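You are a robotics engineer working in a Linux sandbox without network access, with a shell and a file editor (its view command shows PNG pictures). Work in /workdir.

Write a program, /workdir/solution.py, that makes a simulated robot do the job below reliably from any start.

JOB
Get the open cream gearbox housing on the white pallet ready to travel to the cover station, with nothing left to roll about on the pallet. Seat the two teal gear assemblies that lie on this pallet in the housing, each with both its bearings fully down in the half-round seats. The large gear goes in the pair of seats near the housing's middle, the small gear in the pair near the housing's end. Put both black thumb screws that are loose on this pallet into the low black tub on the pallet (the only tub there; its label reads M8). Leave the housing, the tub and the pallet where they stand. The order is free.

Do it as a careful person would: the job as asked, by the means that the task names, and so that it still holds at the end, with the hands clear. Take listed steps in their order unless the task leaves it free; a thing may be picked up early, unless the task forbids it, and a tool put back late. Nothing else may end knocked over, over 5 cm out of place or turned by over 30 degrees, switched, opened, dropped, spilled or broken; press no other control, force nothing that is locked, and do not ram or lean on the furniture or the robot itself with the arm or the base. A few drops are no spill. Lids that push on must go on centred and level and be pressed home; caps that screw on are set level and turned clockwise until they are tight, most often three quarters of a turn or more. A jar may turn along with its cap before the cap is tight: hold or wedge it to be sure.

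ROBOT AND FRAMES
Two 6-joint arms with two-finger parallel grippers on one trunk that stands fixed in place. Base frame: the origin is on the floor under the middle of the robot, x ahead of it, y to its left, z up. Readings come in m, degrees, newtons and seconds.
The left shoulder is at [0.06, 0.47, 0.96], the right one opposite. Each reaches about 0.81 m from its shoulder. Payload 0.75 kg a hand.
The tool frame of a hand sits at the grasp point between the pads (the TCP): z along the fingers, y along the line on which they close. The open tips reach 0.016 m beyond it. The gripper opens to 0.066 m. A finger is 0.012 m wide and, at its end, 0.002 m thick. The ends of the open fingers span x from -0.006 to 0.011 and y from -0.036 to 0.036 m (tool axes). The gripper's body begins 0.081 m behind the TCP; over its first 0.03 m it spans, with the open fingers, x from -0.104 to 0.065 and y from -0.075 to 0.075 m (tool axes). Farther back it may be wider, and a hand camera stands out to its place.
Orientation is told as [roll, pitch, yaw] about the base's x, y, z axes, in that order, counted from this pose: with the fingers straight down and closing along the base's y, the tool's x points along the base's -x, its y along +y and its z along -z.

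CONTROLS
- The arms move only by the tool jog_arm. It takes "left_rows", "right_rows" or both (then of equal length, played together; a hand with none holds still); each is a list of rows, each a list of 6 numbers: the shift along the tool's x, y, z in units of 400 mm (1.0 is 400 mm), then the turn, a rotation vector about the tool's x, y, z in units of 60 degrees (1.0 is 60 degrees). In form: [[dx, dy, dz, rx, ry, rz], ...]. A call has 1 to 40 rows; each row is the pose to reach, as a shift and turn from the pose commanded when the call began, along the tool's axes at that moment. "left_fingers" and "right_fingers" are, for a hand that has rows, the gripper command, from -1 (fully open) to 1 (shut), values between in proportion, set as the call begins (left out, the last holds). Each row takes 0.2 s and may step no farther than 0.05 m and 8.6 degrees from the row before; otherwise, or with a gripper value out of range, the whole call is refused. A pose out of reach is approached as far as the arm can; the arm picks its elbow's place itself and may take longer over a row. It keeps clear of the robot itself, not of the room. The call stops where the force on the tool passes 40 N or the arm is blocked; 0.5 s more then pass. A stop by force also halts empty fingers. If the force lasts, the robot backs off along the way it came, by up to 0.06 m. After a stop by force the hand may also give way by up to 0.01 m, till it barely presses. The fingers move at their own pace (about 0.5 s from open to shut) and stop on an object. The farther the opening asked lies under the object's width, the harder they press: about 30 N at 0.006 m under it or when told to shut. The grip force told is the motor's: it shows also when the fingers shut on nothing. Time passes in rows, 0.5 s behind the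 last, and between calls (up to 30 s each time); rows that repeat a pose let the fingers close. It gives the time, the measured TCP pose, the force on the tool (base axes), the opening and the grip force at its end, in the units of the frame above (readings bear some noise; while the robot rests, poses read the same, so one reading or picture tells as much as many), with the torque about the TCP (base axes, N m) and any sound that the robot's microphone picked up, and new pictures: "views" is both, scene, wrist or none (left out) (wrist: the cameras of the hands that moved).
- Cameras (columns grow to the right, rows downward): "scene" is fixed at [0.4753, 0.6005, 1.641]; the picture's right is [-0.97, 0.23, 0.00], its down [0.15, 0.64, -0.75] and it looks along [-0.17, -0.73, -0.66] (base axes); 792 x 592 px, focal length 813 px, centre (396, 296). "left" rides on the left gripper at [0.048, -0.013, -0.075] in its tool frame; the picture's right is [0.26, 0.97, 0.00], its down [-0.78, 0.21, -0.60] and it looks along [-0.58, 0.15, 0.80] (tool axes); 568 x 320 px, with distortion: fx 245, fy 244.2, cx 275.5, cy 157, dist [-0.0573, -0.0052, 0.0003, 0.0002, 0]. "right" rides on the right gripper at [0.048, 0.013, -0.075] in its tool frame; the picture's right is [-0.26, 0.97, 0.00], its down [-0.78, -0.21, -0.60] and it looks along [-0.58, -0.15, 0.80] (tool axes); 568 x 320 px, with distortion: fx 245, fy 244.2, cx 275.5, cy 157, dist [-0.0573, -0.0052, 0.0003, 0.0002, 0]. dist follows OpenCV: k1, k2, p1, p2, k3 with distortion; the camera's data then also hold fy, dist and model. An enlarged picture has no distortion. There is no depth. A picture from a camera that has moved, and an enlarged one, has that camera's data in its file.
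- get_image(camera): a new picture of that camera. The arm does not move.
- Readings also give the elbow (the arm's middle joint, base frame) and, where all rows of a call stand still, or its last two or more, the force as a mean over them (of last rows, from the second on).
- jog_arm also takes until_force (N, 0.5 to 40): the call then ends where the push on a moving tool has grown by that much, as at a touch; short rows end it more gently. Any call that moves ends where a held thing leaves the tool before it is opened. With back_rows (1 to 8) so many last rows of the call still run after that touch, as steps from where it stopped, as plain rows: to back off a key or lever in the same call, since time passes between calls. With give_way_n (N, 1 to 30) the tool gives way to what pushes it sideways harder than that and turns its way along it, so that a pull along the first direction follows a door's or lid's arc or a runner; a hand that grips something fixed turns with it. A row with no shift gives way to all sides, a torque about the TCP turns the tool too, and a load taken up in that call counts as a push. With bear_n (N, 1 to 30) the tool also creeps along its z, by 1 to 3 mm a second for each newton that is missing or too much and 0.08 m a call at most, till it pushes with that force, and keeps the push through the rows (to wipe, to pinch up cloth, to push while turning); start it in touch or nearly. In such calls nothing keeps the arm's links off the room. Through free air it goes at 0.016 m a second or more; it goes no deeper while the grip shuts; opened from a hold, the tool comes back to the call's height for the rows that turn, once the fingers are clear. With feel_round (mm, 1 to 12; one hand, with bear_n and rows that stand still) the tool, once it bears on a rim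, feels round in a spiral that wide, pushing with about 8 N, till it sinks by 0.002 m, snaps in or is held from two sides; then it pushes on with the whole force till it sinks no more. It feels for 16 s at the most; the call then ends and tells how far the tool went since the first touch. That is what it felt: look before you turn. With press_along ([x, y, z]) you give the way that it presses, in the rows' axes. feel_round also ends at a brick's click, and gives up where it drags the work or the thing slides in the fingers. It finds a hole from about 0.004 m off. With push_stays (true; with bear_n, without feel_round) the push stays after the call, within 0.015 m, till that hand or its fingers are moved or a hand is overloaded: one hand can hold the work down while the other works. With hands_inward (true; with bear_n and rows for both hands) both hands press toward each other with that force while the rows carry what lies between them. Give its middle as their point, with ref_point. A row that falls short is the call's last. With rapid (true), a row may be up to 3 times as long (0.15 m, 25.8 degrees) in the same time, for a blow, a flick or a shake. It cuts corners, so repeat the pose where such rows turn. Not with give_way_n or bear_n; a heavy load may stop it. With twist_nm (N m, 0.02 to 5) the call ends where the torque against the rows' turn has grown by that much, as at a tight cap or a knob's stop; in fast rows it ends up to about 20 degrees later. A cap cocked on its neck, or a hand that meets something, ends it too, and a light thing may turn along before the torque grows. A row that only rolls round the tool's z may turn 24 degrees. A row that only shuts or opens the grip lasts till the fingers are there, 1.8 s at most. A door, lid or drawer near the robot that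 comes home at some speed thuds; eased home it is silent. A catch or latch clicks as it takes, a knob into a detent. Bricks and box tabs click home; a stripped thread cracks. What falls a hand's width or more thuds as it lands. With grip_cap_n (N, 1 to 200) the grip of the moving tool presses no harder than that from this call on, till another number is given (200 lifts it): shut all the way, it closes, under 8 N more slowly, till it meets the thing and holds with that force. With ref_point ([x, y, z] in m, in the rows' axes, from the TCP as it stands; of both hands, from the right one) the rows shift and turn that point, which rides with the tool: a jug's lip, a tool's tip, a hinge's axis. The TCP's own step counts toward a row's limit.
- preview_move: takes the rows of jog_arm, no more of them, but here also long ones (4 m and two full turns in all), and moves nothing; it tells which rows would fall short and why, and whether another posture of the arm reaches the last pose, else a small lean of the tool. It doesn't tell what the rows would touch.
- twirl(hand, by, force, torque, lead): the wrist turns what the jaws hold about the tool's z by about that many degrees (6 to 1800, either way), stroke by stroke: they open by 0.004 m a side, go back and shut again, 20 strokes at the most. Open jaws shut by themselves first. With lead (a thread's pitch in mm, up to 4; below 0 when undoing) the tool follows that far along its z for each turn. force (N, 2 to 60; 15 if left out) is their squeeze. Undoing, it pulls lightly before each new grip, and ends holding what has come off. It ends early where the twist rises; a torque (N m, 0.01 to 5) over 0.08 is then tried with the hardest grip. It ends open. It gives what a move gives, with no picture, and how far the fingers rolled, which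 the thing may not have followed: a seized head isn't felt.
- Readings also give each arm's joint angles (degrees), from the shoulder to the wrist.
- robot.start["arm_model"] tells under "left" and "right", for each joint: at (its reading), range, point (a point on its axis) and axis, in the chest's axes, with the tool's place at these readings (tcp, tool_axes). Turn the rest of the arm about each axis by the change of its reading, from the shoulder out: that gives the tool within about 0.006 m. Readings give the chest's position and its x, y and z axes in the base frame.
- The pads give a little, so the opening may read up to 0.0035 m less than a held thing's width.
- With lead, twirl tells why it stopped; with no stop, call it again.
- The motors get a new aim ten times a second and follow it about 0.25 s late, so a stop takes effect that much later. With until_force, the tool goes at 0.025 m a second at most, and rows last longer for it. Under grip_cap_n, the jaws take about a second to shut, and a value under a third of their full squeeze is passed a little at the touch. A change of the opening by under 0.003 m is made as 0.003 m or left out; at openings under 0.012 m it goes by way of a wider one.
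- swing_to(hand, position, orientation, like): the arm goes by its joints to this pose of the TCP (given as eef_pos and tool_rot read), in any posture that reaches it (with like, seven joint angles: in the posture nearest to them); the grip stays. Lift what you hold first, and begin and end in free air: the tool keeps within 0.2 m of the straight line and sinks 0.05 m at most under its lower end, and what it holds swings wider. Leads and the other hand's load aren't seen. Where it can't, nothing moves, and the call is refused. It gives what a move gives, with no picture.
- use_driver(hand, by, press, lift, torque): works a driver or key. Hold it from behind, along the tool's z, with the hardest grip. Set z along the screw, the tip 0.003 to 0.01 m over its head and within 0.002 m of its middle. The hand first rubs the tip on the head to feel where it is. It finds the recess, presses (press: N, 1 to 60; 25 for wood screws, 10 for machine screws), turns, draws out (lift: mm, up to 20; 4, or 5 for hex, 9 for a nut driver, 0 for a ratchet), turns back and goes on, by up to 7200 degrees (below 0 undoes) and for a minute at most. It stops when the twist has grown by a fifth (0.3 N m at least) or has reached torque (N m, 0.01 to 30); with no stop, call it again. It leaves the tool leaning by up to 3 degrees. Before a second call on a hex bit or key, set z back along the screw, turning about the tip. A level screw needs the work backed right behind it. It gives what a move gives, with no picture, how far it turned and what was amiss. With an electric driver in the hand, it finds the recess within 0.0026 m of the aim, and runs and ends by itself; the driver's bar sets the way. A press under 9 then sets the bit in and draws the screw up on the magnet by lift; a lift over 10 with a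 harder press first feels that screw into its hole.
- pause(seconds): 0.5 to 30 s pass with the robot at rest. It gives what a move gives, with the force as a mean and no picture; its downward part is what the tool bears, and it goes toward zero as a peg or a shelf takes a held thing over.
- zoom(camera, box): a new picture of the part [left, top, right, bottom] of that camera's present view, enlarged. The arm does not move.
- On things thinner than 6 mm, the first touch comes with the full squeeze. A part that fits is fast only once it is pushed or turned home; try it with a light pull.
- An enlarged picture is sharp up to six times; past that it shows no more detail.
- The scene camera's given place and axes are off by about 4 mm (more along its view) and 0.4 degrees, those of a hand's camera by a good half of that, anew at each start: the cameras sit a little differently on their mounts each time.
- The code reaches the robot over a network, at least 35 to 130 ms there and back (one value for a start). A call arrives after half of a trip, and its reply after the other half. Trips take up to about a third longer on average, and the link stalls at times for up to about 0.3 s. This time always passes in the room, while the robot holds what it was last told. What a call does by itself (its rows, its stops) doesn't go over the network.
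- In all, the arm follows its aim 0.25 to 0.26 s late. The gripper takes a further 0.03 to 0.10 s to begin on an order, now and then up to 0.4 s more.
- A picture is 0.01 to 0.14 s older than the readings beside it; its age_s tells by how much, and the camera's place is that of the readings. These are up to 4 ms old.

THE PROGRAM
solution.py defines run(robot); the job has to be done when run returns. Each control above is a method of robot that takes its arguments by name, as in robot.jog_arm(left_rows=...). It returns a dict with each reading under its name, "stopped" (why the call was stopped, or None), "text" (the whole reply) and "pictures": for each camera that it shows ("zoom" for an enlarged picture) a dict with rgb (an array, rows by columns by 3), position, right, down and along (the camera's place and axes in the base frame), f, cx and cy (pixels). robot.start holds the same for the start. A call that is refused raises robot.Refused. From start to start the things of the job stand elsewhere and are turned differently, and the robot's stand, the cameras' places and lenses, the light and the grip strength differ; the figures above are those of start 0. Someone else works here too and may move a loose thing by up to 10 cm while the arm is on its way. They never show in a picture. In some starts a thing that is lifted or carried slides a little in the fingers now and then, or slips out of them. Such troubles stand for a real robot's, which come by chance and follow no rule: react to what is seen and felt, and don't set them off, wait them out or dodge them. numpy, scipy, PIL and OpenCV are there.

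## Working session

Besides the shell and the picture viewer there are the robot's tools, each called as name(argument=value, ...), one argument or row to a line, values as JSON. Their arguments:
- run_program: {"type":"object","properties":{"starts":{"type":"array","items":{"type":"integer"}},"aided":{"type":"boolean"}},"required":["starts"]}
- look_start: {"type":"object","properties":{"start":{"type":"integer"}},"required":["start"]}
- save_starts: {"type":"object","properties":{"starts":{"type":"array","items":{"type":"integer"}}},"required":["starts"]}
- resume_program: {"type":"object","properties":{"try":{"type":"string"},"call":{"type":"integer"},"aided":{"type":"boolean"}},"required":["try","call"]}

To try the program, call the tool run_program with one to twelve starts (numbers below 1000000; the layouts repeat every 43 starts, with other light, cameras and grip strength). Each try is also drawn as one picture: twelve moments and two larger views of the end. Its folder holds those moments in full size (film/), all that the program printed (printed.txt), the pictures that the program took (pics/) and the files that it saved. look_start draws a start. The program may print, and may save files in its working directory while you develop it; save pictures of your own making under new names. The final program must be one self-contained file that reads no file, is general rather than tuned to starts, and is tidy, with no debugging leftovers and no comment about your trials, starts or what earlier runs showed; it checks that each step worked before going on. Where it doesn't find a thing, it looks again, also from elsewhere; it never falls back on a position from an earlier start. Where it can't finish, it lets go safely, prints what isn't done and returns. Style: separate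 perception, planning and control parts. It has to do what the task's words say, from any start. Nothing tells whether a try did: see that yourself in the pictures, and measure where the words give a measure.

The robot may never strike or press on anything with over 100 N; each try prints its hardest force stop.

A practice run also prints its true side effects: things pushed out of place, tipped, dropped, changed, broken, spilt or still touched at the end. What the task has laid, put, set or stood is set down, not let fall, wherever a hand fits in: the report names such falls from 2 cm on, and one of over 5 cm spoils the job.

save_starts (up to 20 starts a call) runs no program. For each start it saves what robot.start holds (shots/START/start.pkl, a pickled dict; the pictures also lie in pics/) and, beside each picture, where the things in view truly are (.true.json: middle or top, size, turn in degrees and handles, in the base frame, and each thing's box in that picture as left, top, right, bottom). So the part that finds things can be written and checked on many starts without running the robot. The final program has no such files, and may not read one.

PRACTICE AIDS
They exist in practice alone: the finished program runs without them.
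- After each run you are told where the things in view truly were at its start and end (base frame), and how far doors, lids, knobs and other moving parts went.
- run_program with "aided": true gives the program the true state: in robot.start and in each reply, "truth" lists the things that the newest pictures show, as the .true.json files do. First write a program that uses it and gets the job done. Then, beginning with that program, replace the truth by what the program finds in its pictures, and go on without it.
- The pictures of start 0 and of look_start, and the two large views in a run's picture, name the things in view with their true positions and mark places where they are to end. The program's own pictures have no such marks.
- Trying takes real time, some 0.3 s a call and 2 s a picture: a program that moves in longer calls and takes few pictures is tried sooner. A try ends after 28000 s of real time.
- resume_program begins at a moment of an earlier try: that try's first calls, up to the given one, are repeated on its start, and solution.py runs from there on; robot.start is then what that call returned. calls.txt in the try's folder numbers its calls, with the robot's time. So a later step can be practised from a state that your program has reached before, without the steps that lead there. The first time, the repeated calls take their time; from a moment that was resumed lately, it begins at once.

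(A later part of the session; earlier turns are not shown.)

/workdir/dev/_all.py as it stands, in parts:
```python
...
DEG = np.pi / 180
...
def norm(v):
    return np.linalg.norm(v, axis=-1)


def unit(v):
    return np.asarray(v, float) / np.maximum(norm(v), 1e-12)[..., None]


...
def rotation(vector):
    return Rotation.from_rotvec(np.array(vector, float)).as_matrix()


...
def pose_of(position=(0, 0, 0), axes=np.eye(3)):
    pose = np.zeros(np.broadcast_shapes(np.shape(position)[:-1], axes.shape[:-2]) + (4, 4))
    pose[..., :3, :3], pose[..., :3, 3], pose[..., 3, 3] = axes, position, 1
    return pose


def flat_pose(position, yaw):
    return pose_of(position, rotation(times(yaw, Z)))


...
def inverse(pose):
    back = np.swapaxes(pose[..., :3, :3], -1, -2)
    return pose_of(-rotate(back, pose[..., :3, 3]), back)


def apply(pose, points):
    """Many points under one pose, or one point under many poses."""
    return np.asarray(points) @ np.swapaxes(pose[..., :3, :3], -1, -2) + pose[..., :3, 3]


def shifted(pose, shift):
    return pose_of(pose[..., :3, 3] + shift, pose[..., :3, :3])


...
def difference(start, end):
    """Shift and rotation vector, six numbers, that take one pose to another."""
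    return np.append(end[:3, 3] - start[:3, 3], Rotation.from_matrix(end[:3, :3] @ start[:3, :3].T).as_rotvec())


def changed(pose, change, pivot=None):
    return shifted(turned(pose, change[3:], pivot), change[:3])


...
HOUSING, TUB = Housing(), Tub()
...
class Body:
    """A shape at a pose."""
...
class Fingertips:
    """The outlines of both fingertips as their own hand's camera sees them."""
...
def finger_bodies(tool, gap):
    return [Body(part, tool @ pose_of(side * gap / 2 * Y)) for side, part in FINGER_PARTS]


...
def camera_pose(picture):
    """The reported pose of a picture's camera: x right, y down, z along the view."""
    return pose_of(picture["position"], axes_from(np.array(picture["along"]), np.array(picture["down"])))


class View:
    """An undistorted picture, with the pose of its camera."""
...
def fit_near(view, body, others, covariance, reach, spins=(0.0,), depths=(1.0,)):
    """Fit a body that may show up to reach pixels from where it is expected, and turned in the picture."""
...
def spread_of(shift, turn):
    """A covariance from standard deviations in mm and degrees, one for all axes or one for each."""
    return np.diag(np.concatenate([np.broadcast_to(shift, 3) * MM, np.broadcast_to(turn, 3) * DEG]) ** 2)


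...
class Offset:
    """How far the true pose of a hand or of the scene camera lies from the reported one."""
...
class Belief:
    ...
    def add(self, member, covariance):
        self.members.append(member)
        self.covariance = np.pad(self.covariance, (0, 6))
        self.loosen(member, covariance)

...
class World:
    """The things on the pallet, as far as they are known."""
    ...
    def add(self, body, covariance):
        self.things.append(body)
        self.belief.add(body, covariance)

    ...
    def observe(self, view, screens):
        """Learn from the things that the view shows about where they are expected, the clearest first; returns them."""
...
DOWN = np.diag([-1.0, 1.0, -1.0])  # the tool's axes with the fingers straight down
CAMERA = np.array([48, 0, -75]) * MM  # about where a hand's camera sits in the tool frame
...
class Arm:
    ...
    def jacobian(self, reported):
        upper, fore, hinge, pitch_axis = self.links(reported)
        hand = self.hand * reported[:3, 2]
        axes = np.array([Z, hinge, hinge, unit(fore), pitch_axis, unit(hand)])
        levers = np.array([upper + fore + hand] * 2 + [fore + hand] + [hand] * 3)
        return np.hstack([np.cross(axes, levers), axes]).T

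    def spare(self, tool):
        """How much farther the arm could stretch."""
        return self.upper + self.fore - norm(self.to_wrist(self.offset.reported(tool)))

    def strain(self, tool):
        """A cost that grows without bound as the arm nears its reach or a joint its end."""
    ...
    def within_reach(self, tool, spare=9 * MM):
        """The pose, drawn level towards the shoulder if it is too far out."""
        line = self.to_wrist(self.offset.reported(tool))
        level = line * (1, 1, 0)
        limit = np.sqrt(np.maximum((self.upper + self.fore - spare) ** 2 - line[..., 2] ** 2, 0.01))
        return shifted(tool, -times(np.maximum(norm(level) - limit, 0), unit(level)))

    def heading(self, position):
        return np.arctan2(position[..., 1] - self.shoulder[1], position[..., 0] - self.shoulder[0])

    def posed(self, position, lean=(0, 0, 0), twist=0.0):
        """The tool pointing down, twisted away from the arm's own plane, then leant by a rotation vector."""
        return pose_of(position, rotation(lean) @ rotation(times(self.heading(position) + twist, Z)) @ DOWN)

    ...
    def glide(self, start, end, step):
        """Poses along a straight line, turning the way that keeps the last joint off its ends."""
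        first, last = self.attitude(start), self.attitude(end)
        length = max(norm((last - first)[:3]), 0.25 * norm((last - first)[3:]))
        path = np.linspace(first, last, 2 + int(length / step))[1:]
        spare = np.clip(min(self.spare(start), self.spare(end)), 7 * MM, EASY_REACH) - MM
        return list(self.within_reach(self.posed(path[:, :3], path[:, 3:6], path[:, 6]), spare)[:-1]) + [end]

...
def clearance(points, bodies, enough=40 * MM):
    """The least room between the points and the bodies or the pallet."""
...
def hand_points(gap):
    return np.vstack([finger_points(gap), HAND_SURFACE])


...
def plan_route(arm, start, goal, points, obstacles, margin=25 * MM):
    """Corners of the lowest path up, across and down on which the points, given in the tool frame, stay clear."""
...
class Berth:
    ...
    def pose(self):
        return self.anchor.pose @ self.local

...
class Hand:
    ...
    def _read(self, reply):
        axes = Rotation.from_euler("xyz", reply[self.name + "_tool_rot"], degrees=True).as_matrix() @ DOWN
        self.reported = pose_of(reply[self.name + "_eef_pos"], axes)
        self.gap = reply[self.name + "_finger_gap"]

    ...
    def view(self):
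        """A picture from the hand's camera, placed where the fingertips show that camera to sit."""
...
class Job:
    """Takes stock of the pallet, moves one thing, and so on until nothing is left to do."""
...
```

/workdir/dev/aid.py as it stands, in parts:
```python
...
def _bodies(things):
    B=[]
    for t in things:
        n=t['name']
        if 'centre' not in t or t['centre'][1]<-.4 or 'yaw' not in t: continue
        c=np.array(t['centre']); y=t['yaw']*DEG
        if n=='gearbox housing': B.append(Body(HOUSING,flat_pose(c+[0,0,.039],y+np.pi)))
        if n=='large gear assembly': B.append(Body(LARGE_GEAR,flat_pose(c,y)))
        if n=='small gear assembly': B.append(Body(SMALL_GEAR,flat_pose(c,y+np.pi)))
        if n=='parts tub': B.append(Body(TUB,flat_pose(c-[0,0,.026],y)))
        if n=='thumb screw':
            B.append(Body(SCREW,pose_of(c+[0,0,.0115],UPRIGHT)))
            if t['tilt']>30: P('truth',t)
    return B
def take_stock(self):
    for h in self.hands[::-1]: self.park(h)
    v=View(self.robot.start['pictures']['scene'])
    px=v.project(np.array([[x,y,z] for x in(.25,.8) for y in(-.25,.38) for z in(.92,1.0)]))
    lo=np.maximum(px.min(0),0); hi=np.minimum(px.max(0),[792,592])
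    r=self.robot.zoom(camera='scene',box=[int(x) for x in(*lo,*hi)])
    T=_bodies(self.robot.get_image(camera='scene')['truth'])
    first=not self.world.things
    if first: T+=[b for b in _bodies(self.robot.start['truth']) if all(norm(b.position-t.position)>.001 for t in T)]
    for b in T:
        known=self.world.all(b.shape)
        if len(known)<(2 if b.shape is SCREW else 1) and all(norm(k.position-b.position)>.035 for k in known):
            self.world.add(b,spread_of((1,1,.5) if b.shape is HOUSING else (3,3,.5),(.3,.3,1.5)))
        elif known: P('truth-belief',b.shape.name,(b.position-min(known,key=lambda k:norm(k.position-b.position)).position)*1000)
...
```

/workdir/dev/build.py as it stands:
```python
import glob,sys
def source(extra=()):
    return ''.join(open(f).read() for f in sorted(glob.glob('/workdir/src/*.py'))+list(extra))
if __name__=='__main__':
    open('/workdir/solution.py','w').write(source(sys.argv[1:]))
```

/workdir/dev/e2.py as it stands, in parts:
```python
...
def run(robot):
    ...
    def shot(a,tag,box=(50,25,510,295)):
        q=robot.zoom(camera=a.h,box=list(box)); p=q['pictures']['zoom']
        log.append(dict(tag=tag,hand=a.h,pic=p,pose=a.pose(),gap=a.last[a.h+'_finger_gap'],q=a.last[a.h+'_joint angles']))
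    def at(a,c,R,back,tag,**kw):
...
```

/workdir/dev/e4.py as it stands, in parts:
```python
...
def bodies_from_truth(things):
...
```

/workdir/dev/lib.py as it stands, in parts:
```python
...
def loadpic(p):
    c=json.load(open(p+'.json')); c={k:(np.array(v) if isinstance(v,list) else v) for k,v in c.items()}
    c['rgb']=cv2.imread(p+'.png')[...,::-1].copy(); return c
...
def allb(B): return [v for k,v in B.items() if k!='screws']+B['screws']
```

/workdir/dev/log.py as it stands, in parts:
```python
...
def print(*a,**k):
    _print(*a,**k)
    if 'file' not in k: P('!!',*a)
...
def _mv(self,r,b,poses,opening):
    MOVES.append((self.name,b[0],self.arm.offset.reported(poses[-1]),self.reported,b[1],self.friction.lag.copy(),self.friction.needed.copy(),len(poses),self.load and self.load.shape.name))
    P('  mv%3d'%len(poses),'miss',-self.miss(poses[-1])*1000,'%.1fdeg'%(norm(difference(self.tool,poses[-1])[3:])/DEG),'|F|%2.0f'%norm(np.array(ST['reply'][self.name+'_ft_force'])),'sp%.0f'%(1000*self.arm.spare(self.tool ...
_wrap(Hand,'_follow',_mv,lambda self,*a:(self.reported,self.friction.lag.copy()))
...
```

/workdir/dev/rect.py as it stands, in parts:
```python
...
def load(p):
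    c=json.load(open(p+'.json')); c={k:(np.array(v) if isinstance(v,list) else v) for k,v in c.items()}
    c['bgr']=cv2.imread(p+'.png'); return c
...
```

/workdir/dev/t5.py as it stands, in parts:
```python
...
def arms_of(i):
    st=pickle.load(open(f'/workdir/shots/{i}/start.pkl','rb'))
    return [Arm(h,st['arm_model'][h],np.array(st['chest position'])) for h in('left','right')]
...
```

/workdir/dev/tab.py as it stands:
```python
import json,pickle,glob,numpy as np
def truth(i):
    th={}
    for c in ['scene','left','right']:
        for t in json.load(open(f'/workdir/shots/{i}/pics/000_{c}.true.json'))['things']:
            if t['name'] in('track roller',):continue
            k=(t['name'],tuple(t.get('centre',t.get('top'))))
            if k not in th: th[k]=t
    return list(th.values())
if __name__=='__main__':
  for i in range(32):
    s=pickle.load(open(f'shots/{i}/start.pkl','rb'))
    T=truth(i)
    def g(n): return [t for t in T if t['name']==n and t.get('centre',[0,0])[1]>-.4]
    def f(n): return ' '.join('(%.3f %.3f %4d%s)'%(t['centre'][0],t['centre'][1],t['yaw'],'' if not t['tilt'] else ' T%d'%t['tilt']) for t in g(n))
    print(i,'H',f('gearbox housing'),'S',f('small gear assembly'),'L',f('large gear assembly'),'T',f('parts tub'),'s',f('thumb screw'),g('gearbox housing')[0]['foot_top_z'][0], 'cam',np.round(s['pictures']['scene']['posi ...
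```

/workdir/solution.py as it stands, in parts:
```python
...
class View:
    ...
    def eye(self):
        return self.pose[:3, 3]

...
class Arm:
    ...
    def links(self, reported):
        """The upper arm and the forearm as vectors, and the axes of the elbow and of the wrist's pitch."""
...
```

```bash
cd /workdir && cat > dev/e6.py <<'E'

import pickle
def run(robot):
    job=Job(robot); B=_bodies(robot.start['truth']); H=[b for b in B if b.shape is HOUSING][0]
    for b in B: job.world.add(b,spread_of(1,1))
    job.world.things.append(Body(TUB,flat_pose([.56,-.05,.93],0)))
    rng=np.random.default_rng(int(robot.start['pictures']['scene']['f']))
    out=[]
    for h in job.hands: h.aim=h.reported
    def raw(h,poses,tag):
        for k in range(0,len(poses),24):
            steps=np.reshape([difference(h.aim,p) for p in poses[k:k+24]],(-1,2,3))
            r=robot.jog_arm(**{h.name+'_rows':(steps@h.aim[:3,:3]/[[.4],[60*DEG]]).reshape(-1,6).tolist()})
            h._read(r); h.aim=poses[k:k+24][-1]
            out.append(dict(tag=tag,hand=h.name,aim=h.aim,reported=h.reported,force=r[h.name+'_ft_force'],torque=r[h.name+'_torque'],q=r[h.name+'_joint angles'],stop=r['stopped'],n=len(poses),prev=poses[-2] if len(poses)>1 else None))
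            if r['stopped']: h.aim=h.reported; return
    def trav(h,goal,tag):
        c=plan_route(h.arm,h.aim,goal,hand_points(.066),job.world.things,.04)
        raw(h,[p for a,b in zip([h.aim]+c,c) for p in h.arm.glide(a,b,.022)]+[goal],tag)
    def park(h): trav(h,h.arm.posed(h.arm.shoulder+[.16,np.sign(h.arm.shoulder[1])*.12,.17]),'park')
    park(job.hands[1])
    for h in job.hands:
        a=h.arm; n=0
        while n<(22 if h.name=='left' else 14):
            head=a.heading(H.position)+rng.uniform(-.7,.7); lean=rng.uniform(-5,55)*DEG
            t=a.posed(H.position,-lean*rotation(head*Z)@Y,rng.uniform(-165,165)*DEG)
            sight=t[:3,:3]@unit([-.35,0,1]); t=shifted(t,-sight*rng.uniform(.16,.27)-t[:3,:3]@CAMERA+rng.normal(0,.02,3))
            if a.strain(t)>1.5 or clearance(apply(t,hand_points(.066)),job.world.things,.1)<.05: continue
            trav(h,t,'go'); v=h.view(); n+=1
            out.append(dict(tag='pic',hand=h.name,reported=h.reported,gap=h.gap,mount=h.mount,shifts=list(h.mount_shifts),rgb=v.rgb,focal=v.focal,centre=v.centre))
            d=rng.normal(0,1,6)*DEG*4; raw(h,[changed(h.aim,a.jacobian(h.aim)@d*k/3) for k in(1,2,3,3)],'nudge') if a.spare(t)>.05 else 0
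        if h.name=='left':
            t=a.posed(H.position+[0,-.02,.1],[-45*DEG,0,0],149*DEG); t=a.within_reach(t,.035); trav(h,t,'go')
            for j in(0,1,2,4):
                base=h.aim; J=a.jacobian(base); top=[1.2,2.4,3.,0,1.6][j]
                for x in list(np.linspace(0,top,7)[1:])+list(np.linspace(top,-top,17)[1:])+list(np.linspace(-top,0,9)[1:]):
                    raw(h,[changed(base,J[:,j]*x*DEG)],'j%d'%j)
        park(h)
    pickle.dump((B and [(b.shape.name,b.pose) for b in B],out),open('cal.pkl','wb'))
E
sed -n '1,/^def take_stock/p' dev/aid.py | head -n -1 | sed "s/if t\['tilt'\]>30: P('truth',t)/pass/" > /tmp/aid0.py; python dev/build.py /tmp/aid0.py dev/e6.py && python -c "import solution"
```

```text
(no output)
```

run_program(
  starts=[0,13],
  aided=true,
)

```text
start 0: the program crashed; ended at 278 s after 200 calls; force stops 0; side effects: none; picture: runs/011_start0/film.png
truly, at the start (base frame, m): small gear assembly middle [0.423, 0.128, 0.944], turned 180.0 degrees; near housing's input seat top [0.395, -0.093, 0.974], turned 180.0 degrees; large gear assembly middle [0.573, 0.103, 0.966], turned 180.0 degrees; near housing's output seat top [0.395, -0.027, 0.974], turned 180.0 degrees; thumb screw middle [0.291, 0.045, 0.937], turned -170.0 degrees; parts tub middle [0.58, -0.052, 0.946], turned 163.0 degrees; thumb screw middle [0.294, -0.1, 0.937], turned 118.0 degrees; gearbox housing middle [0.395, -0.04, 0.959], turned 180.0 degrees; input shaft middle [0.427, 0.128, 0.944], turned to -0.0 degrees (shut 0.0, open 360.0); track roller middle [0.31, 0.154, 0.88], turned to 0.0 degrees (shut 0.0, open 360.0); track roller middle [0.31, 0.2, 0.88], turned to 0.0 degrees (shut 0.0, open 360.0); track roller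 middle [0.31, 0.245, 0.88], turned to 0.0 degrees (shut 0.0, open 360.0); track roller middle [0.31, -0.21, 0.88], turned to 0.0 degrees (shut 0.0, open 360.0); workpiece pallet middle [0.473, -0.007, 0.907], turned 180.0 degrees; track roller middle [0.31, -0.255, 0.88], turned to 0.0 degrees (shut 0.0, open 360.0); track roller middle [0.31, -0.301, 0.88], turned to 0.0 degrees (shut 0.0, open 360.0)
truly, at the end (base frame, m): small gear assembly middle [0.423, 0.128, 0.944], turned 180.0 degrees; near housing's input seat top [0.395, -0.093, 0.974], turned 180.0 degrees; large gear assembly middle [0.573, 0.103, 0.966], turned 180.0 degrees; near housing's output seat top [0.395, -0.027, 0.974], turned 180.0 degrees; thumb screw middle [0.291, 0.045, 0.937], turned -170.0 degrees; parts tub middle [0.58, -0.052, 0.946], turned 163.0 degrees; thumb screw middle [0.294, -0.1, 0.937], turned 118.0 degrees; gearbox cover middle [0.414, -0.718, 1.029], turned -180.0 degrees; track roller middle [0.31, -0.574, 0.88], turned to -0.0 degrees (shut 0.0, open 360.0); track roller middle [0.31, -0.528, 0.88], turned to 0.0 degrees (shut 0.0, open 360.0); gearbox housing middle [0.414, -0.718, 0.959], turned 180.0 degrees; track roller middle [0.31, -0.483, 0.88], turned to 0.0 degrees (shut 0.0, open 360.0); track roller middle [0.31, -0.437, 0.88], turned to 0.0 degrees (shut 0.0, open 360.0); track roller middle [0.31, -0.392, 0.88], turned to 0.0 degrees (shut 0.0, open 360.0); workpiece pallet middle [0.473, -0.728, 0.907], turned 180.0 degrees; track roller middle [0.31, -0.346, 0.88], turned to 0.0 degrees (shut 0.0, open 360.0)
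truly, parts that move: input shaft turns from 0 (shut) to 360 (open) degrees: -0 at the start, -0 to -0 on the way, -0 at the end; track roller turns from 0 (shut) to 360 (open) degrees: 0 at the start, 0 to 0 on the way, 0 at the end; track roller turns from 0 (shut) to 360 (open) degrees: 0 at the start, 0 to 0 on the way, 0 at the end; track roller turns from 0 (shut) to 360 (open) degrees: 0 at the start, 0 to 0 on the way, 0 at the end; track roller turns from 0 (shut) to 360 (open) degrees: 0 at the start, 0 to 0 on the way, 0 at the end; track roller turns from 0 (shut) to 360 (open) degrees: 0 at the start, 0 to 0 on the way, 0 at the end; track roller turns from 0 (shut) to 360 (open) degrees: 0 at the start, 0 to 0 on the way, 0 at the end; track roller turns from 0 (shut) to 360 (open) degrees: -0 at the start, -0 to -0 on the way, -0 at the end
Traceback (most recent call last):
  File "solution.py", line 1472, in run
    trav(h,t,'go'); v=h.view(); n+=1
    ~~~~^^^^^^^^^^
  File "solution.py", line 1462, in trav
    raw(h,[p for a,b in zip([h.aim]+c,c) for p in h.arm.glide(a,b,.022)]+[goal],tag)
    ~~~^^^^^^^^^^^^^^^^^^^^^^^^^^^^^^^^^^^^^^^^^^^^^^^^^^^^^^^^^^^^^^^^^^^^^^^^^^^^^
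  File "solution.py", line 1456, in raw
    r=robot.jog_arm(**{h.name+'_rows':(steps@h.aim[:3,:3]/[[.4],[60*DEG]]).reshape(-1,6).tolist()})
Refused: row 4 steps farther than a row can; nothing moved

start 13: the program crashed; ended at 267 s after 199 calls; force stops 0; side effects: none; picture: runs/011_start13/film.png
truly, at the start (base frame, m): small gear assembly middle [0.423, 0.178, 0.944], turned 180.0 degrees; near housing's input seat top [0.395, -0.043, 0.974], turned 180.0 degrees; large gear assembly middle [0.573, 0.153, 0.966], turned 180.0 degrees; near housing's output seat top [0.395, 0.023, 0.974], turned 180.0 degrees; thumb screw middle [0.299, 0.097, 0.937], turned 29.0 degrees; parts tub middle [0.563, -0.048, 0.946], turned 144.0 degrees; thumb screw middle [0.299, 0.012, 0.937], turned -63.0 degrees; gearbox cover middle [0.414, -0.668, 1.029], turned -180.0 degrees; gearbox housing middle [0.395, 0.01, 0.959], turned 180.0 degrees; track roller middle [0.31, -0.478, 0.88], turned to 0.0 degrees (shut 0.0, open 360.0); input shaft middle [0.427, 0.178, 0.944], turned to -0.0 degrees (shut 0.0, open 360.0); track roller middle [0.31, -0.433, 0.88], turned to 0.0 degrees (shut 0.0, open 360.0); track roller middle [0.31, -0.524, 0.88], turned to -0.0 degrees (shut 0.0, open 360.0); track roller middle [0.31, -0.387, 0.88], turned to 0.0 degrees (shut 0.0, open 360.0); track roller middle [0.31, 0.204, 0.88], turned to 0.0 degrees (shut 0.0, open 360.0); gearbox housing middle [0.414, -0.668, 0.959], turned 180.0 degrees
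truly, at the end (base frame, m): small gear assembly middle [0.423, 0.185, 0.944], turned 180.0 degrees; near housing's input seat top [0.415, -0.04, 0.976], turned -169.0 degrees; large gear assembly middle [0.573, 0.152, 0.966], turned 180.0 degrees; near housing's output seat top [0.402, 0.025, 0.976], turned -169.0 degrees; thumb screw middle [0.299, 0.101, 0.937], turned 29.0 degrees; parts tub middle [0.569, -0.043, 0.946], turned 144.0 degrees; thumb screw middle [0.299, 0.016, 0.937], turned -63.0 degrees; gearbox cover middle [0.414, -0.668, 1.029], turned -180.0 degrees; gearbox housing middle [0.414, -0.668, 0.959], turned 180.0 degrees; track roller middle [0.31, -0.524, 0.88], turned to -0.0 degrees (shut 0.0, open 360.0); track roller middle [0.31, -0.478, 0.88], turned to 0.0 degrees (shut 0.0, open 360.0); track roller middle [0.31, -0.433, 0.88], turned to 0.0 degrees (shut 0.0, open 360.0); track roller middle [0.31, -0.387, 0.88], turned to 0.0 degrees (shut 0.0, open 360.0); workpiece pallet middle [0.473, -0.678, 0.907], turned 180.0 degrees; track roller middle [0.31, -0.342, 0.88], turned to 0.0 degrees (shut 0.0, open 360.0); track roller middle [0.31, -0.296, 0.88], turned to 0.0 degrees (shut 0.0, open 360.0)
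truly, parts that move: track roller turns from 0 (shut) to 360 (open) degrees: 0 at the start, 0 to 0 on the way, 0 at the end; input shaft turns from 0 (shut) to 360 (open) degrees: -0 at the start, -0.8 to 0.1 on the way, -0.8 at the end; track roller turns from 0 (shut) to 360 (open) degrees: 0 at the start, 0 to 0 on the way, 0 at the end; track roller turns from 0 (shut) to 360 (open) degrees: -0 at the start, -0 to -0 on the way, -0 at the end; track roller turns from 0 (shut) to 360 (open) degrees: 0 at the start, 0 to 0 on the way, 0 at the end; track roller turns from 0 (shut) to 360 (open) degrees: 0 at the start, 0 to 15 on the way, 14.6 at the end; track roller turns from 0 (shut) to 360 (open) degrees: 0 at the start, 0 to 0 on the way, 0 at the end; output shaft turns from 0 (shut) to 360 (open) degrees: 0 at the start, 0 to 0 on the way, 0 at the end
Traceback (most recent call last):
  File "solution.py", line 1472, in run
    trav(h,t,'go'); v=h.view(); n+=1
    ~~~~^^^^^^^^^^
  File "solution.py", line 1462, in trav
    raw(h,[p for a,b in zip([h.aim]+c,c) for p in h.arm.glide(a,b,.022)]+[goal],tag)
    ~~~^^^^^^^^^^^^^^^^^^^^^^^^^^^^^^^^^^^^^^^^^^^^^^^^^^^^^^^^^^^^^^^^^^^^^^^^^^^^^
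  File "solution.py", line 1456, in raw
    r=robot.jog_arm(**{h.name+'_rows':(steps@h.aim[:3,:3]/[[.4],[60*DEG]]).reshape(-1,6).tolist()})
Refused: row 2 steps farther than a row can; nothing moved
```

View /workdir/runs/011_start13/film.png

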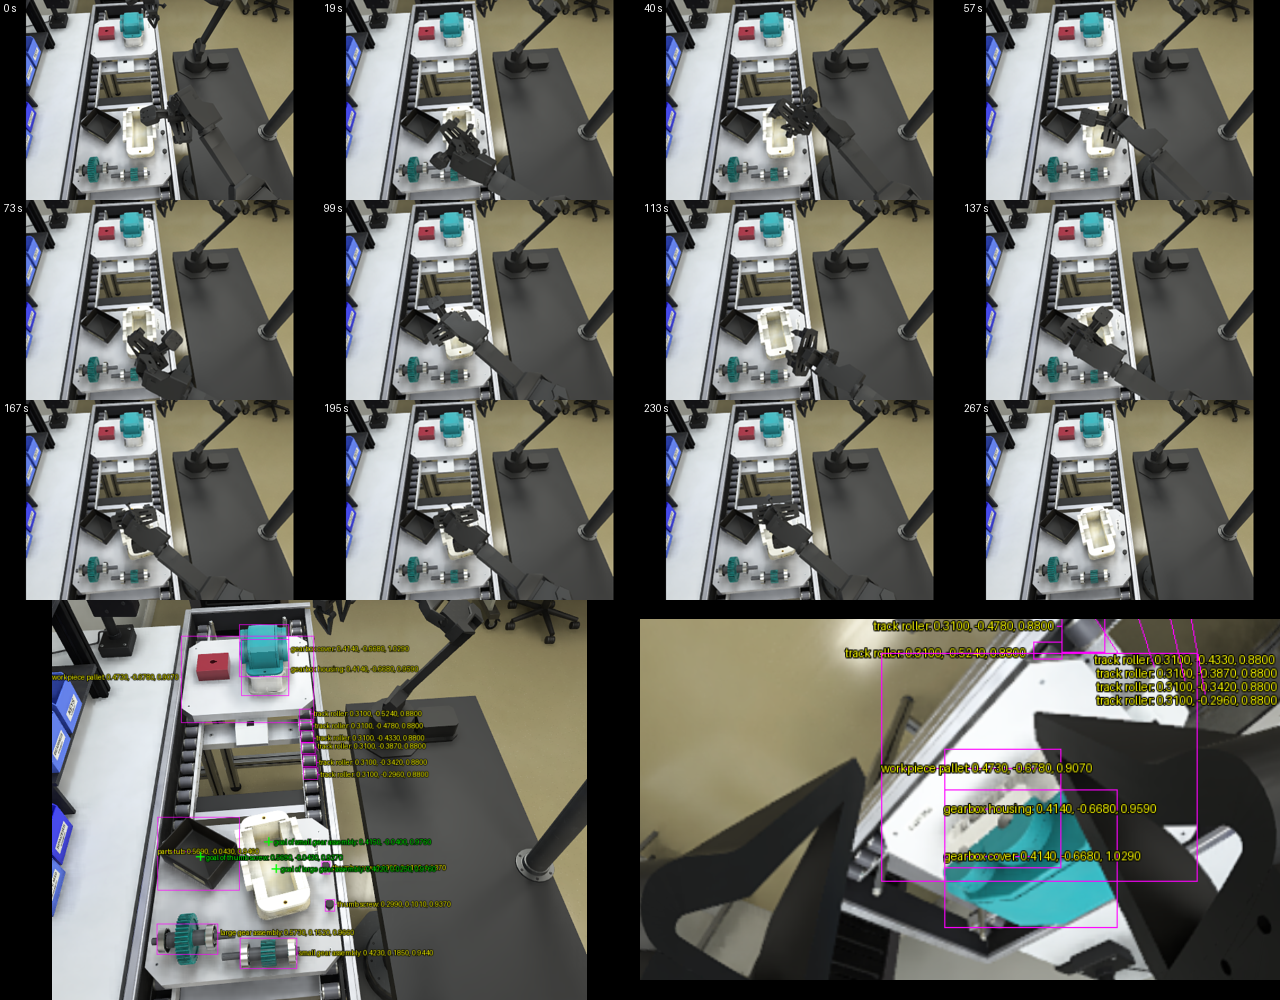

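```bash
cd /workdir/runs/011_start13; awk '{d=$2-p; p=$2; if (d>3.5) printf "%s:%s(%.1f) ", $1,$2,d}' calls.txt; ls pics | grep png | wc -l
```

```text
2:6.6(4.0) 5:12.6(4.4) 11:22.1(3.6) 17:33.6(5.5) 24:45.3(5.4) 25:50.3(5.0) 28:57.3(5.4) 29:62.8(5.5) 30:66.4(3.6) 33:71.6(3.7) 39:83.1(5.4) 42:90.0(5.4) 46:98.9(5.7) 47:104.3(5.4) 56:120.0(5.4) 60:128.8(3.9) 68:143.8(5.5) 72:151.2(4.3) 75:158.1(5.4) 197:264.6(5.4) 25
```

```bash
cd /workdir && cat > dev/cal.py <<'E'
from t5 import *
import glob
def tool_of(r,h): return pose_of(r[h+'_eef_pos'],Rotation.from_euler('xyz',r[h+'_tool_rot'],degrees=True).as_matrix()@DOWN)
def collect(d,i):
    st=pickle.load(open(f'shots/{i}/start.pkl','rb')); B=bodies_from_truth(truth(i)); a=arms_of(i)[0]
    mount=inverse(tool_of(st,'left'))@camera_pose(st['pictures']['left']); D=[]
    V=[View(loadpic(f[:-4])) for f in sorted(glob.glob(d+'/pics/*zoom.png'))]
    sh=[]
    for v in V:
        f=fit_near(v,Body(Fingertips(.066),v.pose@inverse(mount)),[],spread_of(3,.25),14)
        if f.share>.75: sh.append(apply(inverse(f.pose),v.eye)-mount[:3,3])
    print('shifts',len(sh),np.median(sh,0)*1000,np.std(sh,0)*1000); place=shifted(mount,np.median(sh,0))
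    for k,v in enumerate(V):
        R=v.pose@inverse(mount); w=World(); a.offset=Offset(); w.belief.add(a.offset,spread_of(10,3.5))
        for b in allb(B): w.add(Body(b.shape,b.pose),spread_of(.4,.2))
        v.mount(a.offset,R,place); seen=w.observe(v,finger_bodies(R,.066))
        C=w.belief.covariance[:6,:6]
        print(k,[b.shape.name[:3] for b in seen],a.offset.change*([1000]*3+[1/DEG]*3),np.sqrt(np.diag(C))*([1000]*3+[1/DEG]*3),'clear %.0f'%(1000*clearance(apply(R,hand_points(.066)),allb(B),.1)))
        if any(b.shape is HOUSING for b in seen): D.append((R,a.offset.change.copy(),C.copy()))
    return a,D
if __name__=='__main__':
    np.set_printoptions(precision=1)
    pickle.dump([collect('runs/011_start%d'%i,i)[1] for i in(0,13)],open('dev/cal.pkl','wb'))
E
python dev/cal.py
```

```text
shifts 4 [-2.6 -0.4  3.5] [0.  0.  0.2]
0 ['hou', 'thu'] [-1.1  3.2  2.  -2.   3.7  4.8] [0.9 0.8 0.7 0.3 0.3 0.3] clear 69
1 ['hou', 'tub', 'lar'] [-0.1  2.8  1.5 -3.4  4.4  4.6] [0.8 0.9 0.8 0.2 0.2 0.2] clear 100
2 ['hou', 'thu', 'sma', 'tub'] [-1.   1.6  1.1 -3.2  3.2  4.8] [0.6 0.7 0.6 0.2 0.2 0.1] clear 85
3 ['hou', 'sma', 'tub'] [ 0.3  3.1  0.4 -3.1  3.5  4.6] [0.7 0.9 0.7 0.2 0.2 0.2] clear 100
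4 ['hou', 'tub', 'sma'] [-0.1  2.8 -0.2 -3.9  3.2  4.7] [0.6 0.8 0.6 0.2 0.2 0.1] clear 78
5 ['hou', 'tub'] [ 0.5  1.9  6.7 -1.5  4.9  4.3] [1.  0.7 0.9 0.3 0.2 0.3] clear 69
6 ['hou', 'sma', 'tub'] [-0.1  3.1  1.6 -2.7  3.9  4.4] [0.9 1.1 0.7 0.2 0.2 0.1] clear 100
7 ['hou'] [-0.2  1.5  5.4 -2.   4.7  4.5] [1.1 0.9 1.  0.3 0.3 0.3] clear 92
8 ['hou', 'thu', 'thu', 'tub'] [-1.8  2.   2.6 -2.4  4.   4.9] [0.8 0.7 0.6 0.3 0.2 0.2] clear 63
9 ['hou', 'tub', 'sma'] [ 0.9  2.9 -0.4 -3.9  3.6  4.5] [0.6 0.8 0.7 0.2 0.2 0.2] clear 74
10 ['hou', 'tub', 'sma'] [-0.3  2.1  0.9 -3.6  4.1  4.8] [0.6 0.7 0.7 0.2 0.2 0.1] clear 79
11 ['hou', 'tub'] [ 1.5  3.2  0.3 -4.1  4.5  4.2] [0.7 0.8 0.8 0.3 0.2 0.2] clear 60
12 ['hou', 'sma', 'tub'] [-0.6  0.7  3.3 -1.6  2.9  5.1] [0.6 0.6 0.5 0.2 0.2 0.1] clear 73
13 ['hou', 'thu'] [-1.   1.1  2.9 -2.2  3.6  5.1] [0.9 0.7 0.8 0.3 0.3 0.3] clear 60
14 ['hou', 'thu', 'tub'] [-0.8  1.5  0.  -3.2  3.1  4.5] [0.8 0.9 0.8 0.3 0.2 0.2] clear 99
15 ['hou'] [ 0.4  3.9  5.5 -1.5  5.   3.4] [1.1 0.9 1.2 0.3 0.3 0.3] clear 77
16 ['hou', 'sma', 'tub'] [-0.3  2.3 -0.6 -3.9  3.8  4.5] [0.7 0.9 0.7 0.2 0.2 0.2] clear 100
17 ['hou', 'thu', 'thu', 'sma', 'tub', 'lar'] [ 2.   1.9  4.1 -1.8  4.9  4.9] [0.5 0.6 0.6 0.2 0.2 0.1] clear 69
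18 ['hou', 'thu', 'tub'] [-0.9  4.2 -2.1 -4.1  4.   4. ] [0.7 1.1 1.  0.3 0.2 0.2] clear 100
19 ['hou', 'sma', 'thu', 'thu'] [ 1.   3.9  4.3 -1.7  4.7  4.1] [0.9 0.8 0.6 0.2 0.2 0.1] clear 100
20 ['hou', 'thu', 'tub', 'sma'] [ 0.2  2.5  1.5 -2.9  3.5  4.8] [0.7 0.9 0.7 0.2 0.2 0.1] clear 100
21 ['hou', 'tub', 'thu', 'thu'] [-2.2  1.9  0.9 -2.8  3.1  4.6] [0.9 0.9 0.8 0.3 0.2 0.1] clear 100
shifts 14 [0.5 0.  0.3] [0.  0.1 0. ]
0 ['hou', 'sma', 'tub'] [-0.8 -2.5  5.4 -2.1 -0.6  1.8] [0.8 0.8 0.7 0.2 0.2 0.1] clear 100
1 ['hou', 'thu', 'thu', 'sma', 'tub'] [-5.1 -3.7  6.4 -3.   0.2  0.6] [0.5 0.7 0.7 0.2 0.2 0.1] clear 84
2 ['hou', 'thu', 'thu', 'tub'] [ 0.6  0.7  3.5 -1.   0.3  2.5] [0.7 0.8 0.7 0.3 0.2 0.1] clear 81
3 ['hou', 'thu', 'sma'] [-6.9 -3.9  5.3 -3.2  0.8 -0.4] [0.6 0.7 0.8 0.2 0.3 0.2] clear 73
4 ['hou', 'tub'] [-6.1 -3.2  6.5 -3.1 -0.2  0. ] [0.7 0.8 0.6 0.3 0.2 0.2] clear 61
5 ['hou', 'thu', 'tub'] [-3.1 -3.4  5.9 -2.8 -0.7  0.7] [0.9 0.9 0.9 0.3 0.2 0.2] clear 100
6 ['hou'] [-5.1 -4.8  7.  -2.9 -0.2  0.3] [0.9 0.9 0.8 0.4 0.4 0.3] clear 66
7 ['hou', 'thu', 'thu', 'sma'] [-2.4 -2.5  5.8 -2.4 -0.   1.6] [0.7 0.8 0.6 0.3 0.3 0.2] clear 79
8 ['hou', 'thu'] [-2.6 -1.6  6.7 -2.1 -0.4  1.9] [1.3 1.2 0.8 0.3 0.3 0.3] clear 100
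9 ['hou', 'tub', 'thu'] [ 0.4  0.8  3.1 -1.  -0.4  2.3] [1.  0.6 0.9 0.3 0.2 0.2] clear 53
10 ['hou', 'sma'] [ 0.   0.3  2.4 -0.9 -0.3  2.4] [0.8 0.6 0.9 0.3 0.3 0.2] clear 60
11 ['hou', 'tub'] [ 0.  -2.8  4.6 -1.5 -0.2  2.1] [0.7 0.7 0.6 0.3 0.2 0.2] clear 61
12 ['hou', 'thu', 'thu', 'sma', 'lar'] [-1.1 -1.4  4.5 -1.9 -0.3  2.1] [0.7 0.7 0.4 0.2 0.2 0.1] clear 66
13 ['hou'] [-9.8 -2.7  4.6 -3.   1.5 -7.1] [1.1 1.  0.7 0.4 0.4 0.3] clear 100
14 ['hou'] [-5.4 -4.9  5.8 -2.2  1.5 -6.5] [1.2 1.1 0.9 0.4 0.4 0.3] clear 100
15 ['hou'] [ 1.3  2.8  6.8 -2.3  1.8 -6.2] [1.  0.8 0.9 0.3 0.4 0.3] clear 48
16 ['hou'] [-8.   4.4  6.9 -3.3  2.8 -8.2] [0.8 0.9 0.8 0.3 0.3 0.3] clear 62
17 ['hou'] [11.6  2.1  2.7 -1.9  1.5 -5.9] [1.2 0.9 1.1 0.3 0.3 0.3] clear 100
18 ['hou'] [ 3.2 -3.   4.1 -2.6  1.2 -6.8] [1.5 1.3 1.  0.4 0.4 0.3] clear 100
19 ['hou'] [  0.  -11.    1.8  -1.6   1.5  -5.8] [1.  0.9 0.8 0.3 0.3 0.3] clear 80
20 ['hou'] [  4.6  14.8   7.6  -3.2   3.  -11.4] [1.  0.9 1.  0.3 0.3 0.3] clear 55
21 ['hou'] [ 5.5  2.1  3.2 -1.3  1.7 -8.6] [0.9 0.8 0.7 0.3 0.3 0.3] clear 58
```

```bash
cd /workdir && cat > dev/cal2.py <<'E'
from t5 import *
DD=pickle.load(open('dev/cal.pkl','rb')); a=arms_of(0)[0]; S=np.array([1000]*3+[1/DEG]*3)
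def toolb(R):
    B=np.zeros((6,6)); B[:3,:3]=B[3:,3:]=R[:3,:3]; return B
def grav(R):
    up,fo,h,p=a.links(R); hand=a.hand*R[:3,2]; J=a.jacobian(R)
    t=lambda v,ax: np.cross(v,-Z)@ax
    tau=[t(up*.8+fo*.5+hand*.2,h),t(fo*.5+hand*.2,h),t(hand*.2,unit(fo)),t(hand*.2,p)]
    return np.stack([J[:,k+1]*tau[k]*5 for k in range(4)],1)
M={'const':lambda R:np.eye(6),'joint':lambda R:a.jacobian(R),'tool':toolb,'joint+toolrot':lambda R:np.hstack([a.jacobian(R),toolb(R)[:,3:5]]),
 'joint+tool':lambda R:np.hstack([a.jacobian(R),toolb(R)[:,:5]]),'joint+base':lambda R:np.hstack([a.jacobian(R),np.eye(6)[:,:3]]),
 'joint+grav':lambda R:np.hstack([a.jacobian(R),grav(R)]),'joint+tool+base':lambda R:np.hstack([a.jacobian(R),toolb(R)[:,:5],np.eye(6)[:,:3]]),
 'const+tool':lambda R:np.hstack([np.eye(6),toolb(R)])}
for D in(DD[0],DD[1][:13]):
  for n,m in M.items():
    A=np.vstack([m(R) for R,_,_ in D]); y=np.concatenate([o for _,o,_ in D]); w=np.tile(S*[1,1,1,3,3,3],len(D))
    x=np.linalg.lstsq(A*w[:,None],y*w,rcond=1e-6)[0]; r=(y-A@x).reshape(-1,6)*S
    print('%-16s'%n,np.sqrt((r**2).mean(0)),(x[:6]/DEG).round(1) if 'joint' in n else '',(x[6:]*1000).round(1))
E
python dev/cal2.py
cat > /tmp/rep.py <<'E'
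import sys; sys.path.insert(0,'/workdir/dev')
from t5 import *
import solution as s
st=pickle.load(open('/workdir/shots/13/start.pkl','rb')); st['truth']=truth(13); B=allb(bodies_from_truth(truth(13)))
class R:
    start=st; n=0
    P={h:pose_of(st[h+'_eef_pos'],Rotation.from_euler('xyz',st[h+'_tool_rot'],degrees=True).as_matrix()@DOWN) for h in('left','right')}
    def jog_arm(s,**k):
        h='left' if 'left_rows' in k else 'right'; p0=s.P[h]; s.n+=1; c=1
        for r in k[h+'_rows']:
            p=p0@pose_of(np.array(r[:3])*.4,rotation(np.array(r[3:])*60*DEG)); c=min(c,clearance(apply(p,hand_points(.066)),B))
        s.P[h]=p
        if c<.035: print('call',s.n,len(k[h+'_rows']),'rows, clearance %.0f'%(c*1000))
        if s.n>60: sys.exit()
        return {h+'_eef_pos':p[:3,3],h+'_tool_rot':Rotation.from_matrix(p[:3,:3]@DOWN).as_euler('xyz',degrees=True),h+'_finger_gap':.066,h+'_ft_force':0,h+'_torque':0,h+'_joint angles':0,'stopped':None}
    def zoom(s,camera,box):
        s.n+=1; p=s.P[camera]@M[camera]
        return {'pictures':{'zoom':dict(rgb=np.zeros((50,50,3),np.uint8),f=1,cx=1,cy=1,position=p[:3,3],along=p[:3,2],down=p[:3,1])}}
M={h:inverse(R.P[h])@camera_pose(st['pictures'][h]) for h in R.P}
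s.run(R())
E
PYTHONPATH=$PYTHONPATH:/workdir python /tmp/rep.py
```

```text
const            [0.99 0.92 2.19 0.89 0.63 0.38]  []
joint            [0.81 0.89 0.88 0.2  0.13 0.18] [ 0.8 -0.5  0.4 -2.  -0.1 -5.2] []
tool             [1.21 1.52 2.31 1.14 0.99 0.72]  []
joint+toolrot    [0.81 0.89 0.87 0.15 0.13 0.13] [ 0.8 -0.5  0.4 -2.  -0.  -5.2] [ 2.  -2.6]
joint+tool       [0.3  0.47 0.63 0.17 0.12 0.13] [ 0.8 -0.5  0.5 -2.1 -0.1 -5.1] [-1.  -0.9 -0.3  2.  -3. ]
joint+base       [0.95 0.76 0.65 0.15 0.13 0.15] [ 0.5 -0.1 -0.3 -1.9  0.1 -5.4] [ 0.4  2.9 -0.6]
joint+grav       [0.72 0.85 0.69 0.19 0.12 0.15] [ 0.8 -0.8  1.7 -2.1  0.2 -5.1] [  3.8 -26.9  18.1 -61.5]
joint+tool+base  [0.37 0.38 0.38 0.11 0.1  0.1 ] [ 0.5 -0.2 -0.  -2.   0.  -5.4] [-1.  -1.   0.2  0.9 -2.2  1.1  3.3 -0.2]
const+tool       [0.83 0.79 2.22 0.16 0.22 0.22]  [ -0.4  -0.5   0.2  -0.8  -1.1 -66.3]
const            [2.52 1.76 1.4  0.81 0.38 0.95]  []
joint            [0.83 1.02 1.07 0.12 0.24 0.15] [-0.4 -1.3  1.4 -0.1 -2.5 -1.9] []
tool             [2.2  4.39 2.14 1.78 1.16 0.93]  []
joint+toolrot    [0.82 1.02 1.06 0.12 0.21 0.17] [-0.4 -1.3  1.4 -0.1 -2.5 -1.9] [-0.6  1.8]
joint+tool       [0.29 0.65 0.91 0.19 0.21 0.18] [-0.4 -1.   1.3 -0.1 -2.6 -1.9] [-0.3  0.4 -2.4 -0.5  1.6]
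joint+base       [0.61 0.54 0.72 0.12 0.24 0.09] [-0.5 -0.2  0.1 -0.1 -2.3 -2. ] [-2.8  4.4  0.7]
joint+grav       [0.61 0.82 0.64 0.2  0.19 0.12] [-0.4 -2.   3.6 -0.2 -2.5 -1.9] [ 10.3 -48.8  54.5  26.6]
joint+tool+base  [0.37 0.37 0.67 0.11 0.2  0.11] [-0.5 -0.3  0.  -0.1 -2.2 -2.1] [-0.6  0.3 -1.1 -0.4  2.2 -2.5  3.9 -0.7]
const+tool       [0.55 0.6  1.31 0.44 0.48 0.92]  [  0.1   0.4 -10.5   3.    6.5 -35.5]
call 45 4 rows, clearance -4
call 46 24 rows, clearance 16
```

```bash
cd /workdir && cat > dev/e6.py <<'E'

import pickle
def run(robot):
    job=Job(robot); rng=np.random.default_rng(int(robot.start['pictures']['scene']['f'])); out=[]
    for h in job.hands: h.aim=h.reported
    def raw(h,poses,tag):
        P=[h.aim]
        for p in poses:
            d=difference(P[-1],p); c=1+int(max(norm(d[:3])/.045,norm(d[3:])/(7.5*DEG))); P+=[changed(P[-1],d*(k+1)/c) for k in range(c)]
        for k in range(1,len(P),24):
            steps=np.reshape([difference(h.aim,p) for p in P[k:k+24]],(-1,2,3))
            r=robot.jog_arm(**{h.name+'_rows':(steps@h.aim[:3,:3]/[[.4],[60*DEG]]).reshape(-1,6).tolist()})
            h._read(r); h.aim=P[k:k+24][-1]
            out.append(dict(tag=tag,hand=h.name,aim=h.aim,reported=h.reported,force=r[h.name+'_ft_force'],torque=r[h.name+'_torque'],q=r[h.name+'_joint angles'],stop=r['stopped'],n=len(poses)))
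            if r['stopped']: h.aim=h.reported; return
    def trav(h,goal,tag): raw(h,h.arm.glide(h.aim,goal,.025)+[goal],tag)
    def park(h): trav(h,h.arm.posed(h.arm.shoulder+[.16,np.sign(h.arm.shoulder[1])*.12,.17]),'park')
    try:
      park(job.hands[1])
      for h in job.hands:
        a=h.arm; n=0; s=np.sign(a.shoulder[1])
        while n<(10 if h.name=='left' else 6):
            p=np.array([rng.uniform(.28,.62),s*rng.uniform(-.1,.25),rng.uniform(1.08,1.12)])
            t=a.posed(p,-rng.uniform(0,55)*DEG*rotation((a.heading(p)+rng.uniform(-.6,.6))*Z)@Y,rng.uniform(-150,150)*DEG)
            if a.strain(t)>1: continue
            trav(h,t,'go'); n+=1; J=a.jacobian(t)
            d=rng.choice([-1,1],6)*np.array([1.5,2.2,3,2,2,2])*DEG
            for sg in(1,-1,1): raw(h,[changed(t,J@d*sg*x) for x in(0,.5,1,1)],'swing')
            raw(h,[changed(t,J@d)],'hold')
        if h.name=='left':
            t=a.within_reach(a.posed(np.array([.395,-.07,1.1]),[-45*DEG,0,0],149*DEG),.04); trav(h,t,'go')
            for j in(0,1,2):
                base=h.aim; J=a.jacobian(base); top=[1.5,2.7,3.][j]
                for x in list(np.linspace(0,top,5)[1:])+list(np.linspace(top,-top,17)[1:])+list(np.linspace(-top,top/2,13)[1:])+[0]:
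                    raw(h,[changed(base,J[:,j]*x*DEG)],'j%d'%j)
        park(h)
    finally: pickle.dump(out,open('cal.pkl','wb'))
E
python dev/build.py dev/e6.py && python -c "import solution"
```

```text
(no output)
```

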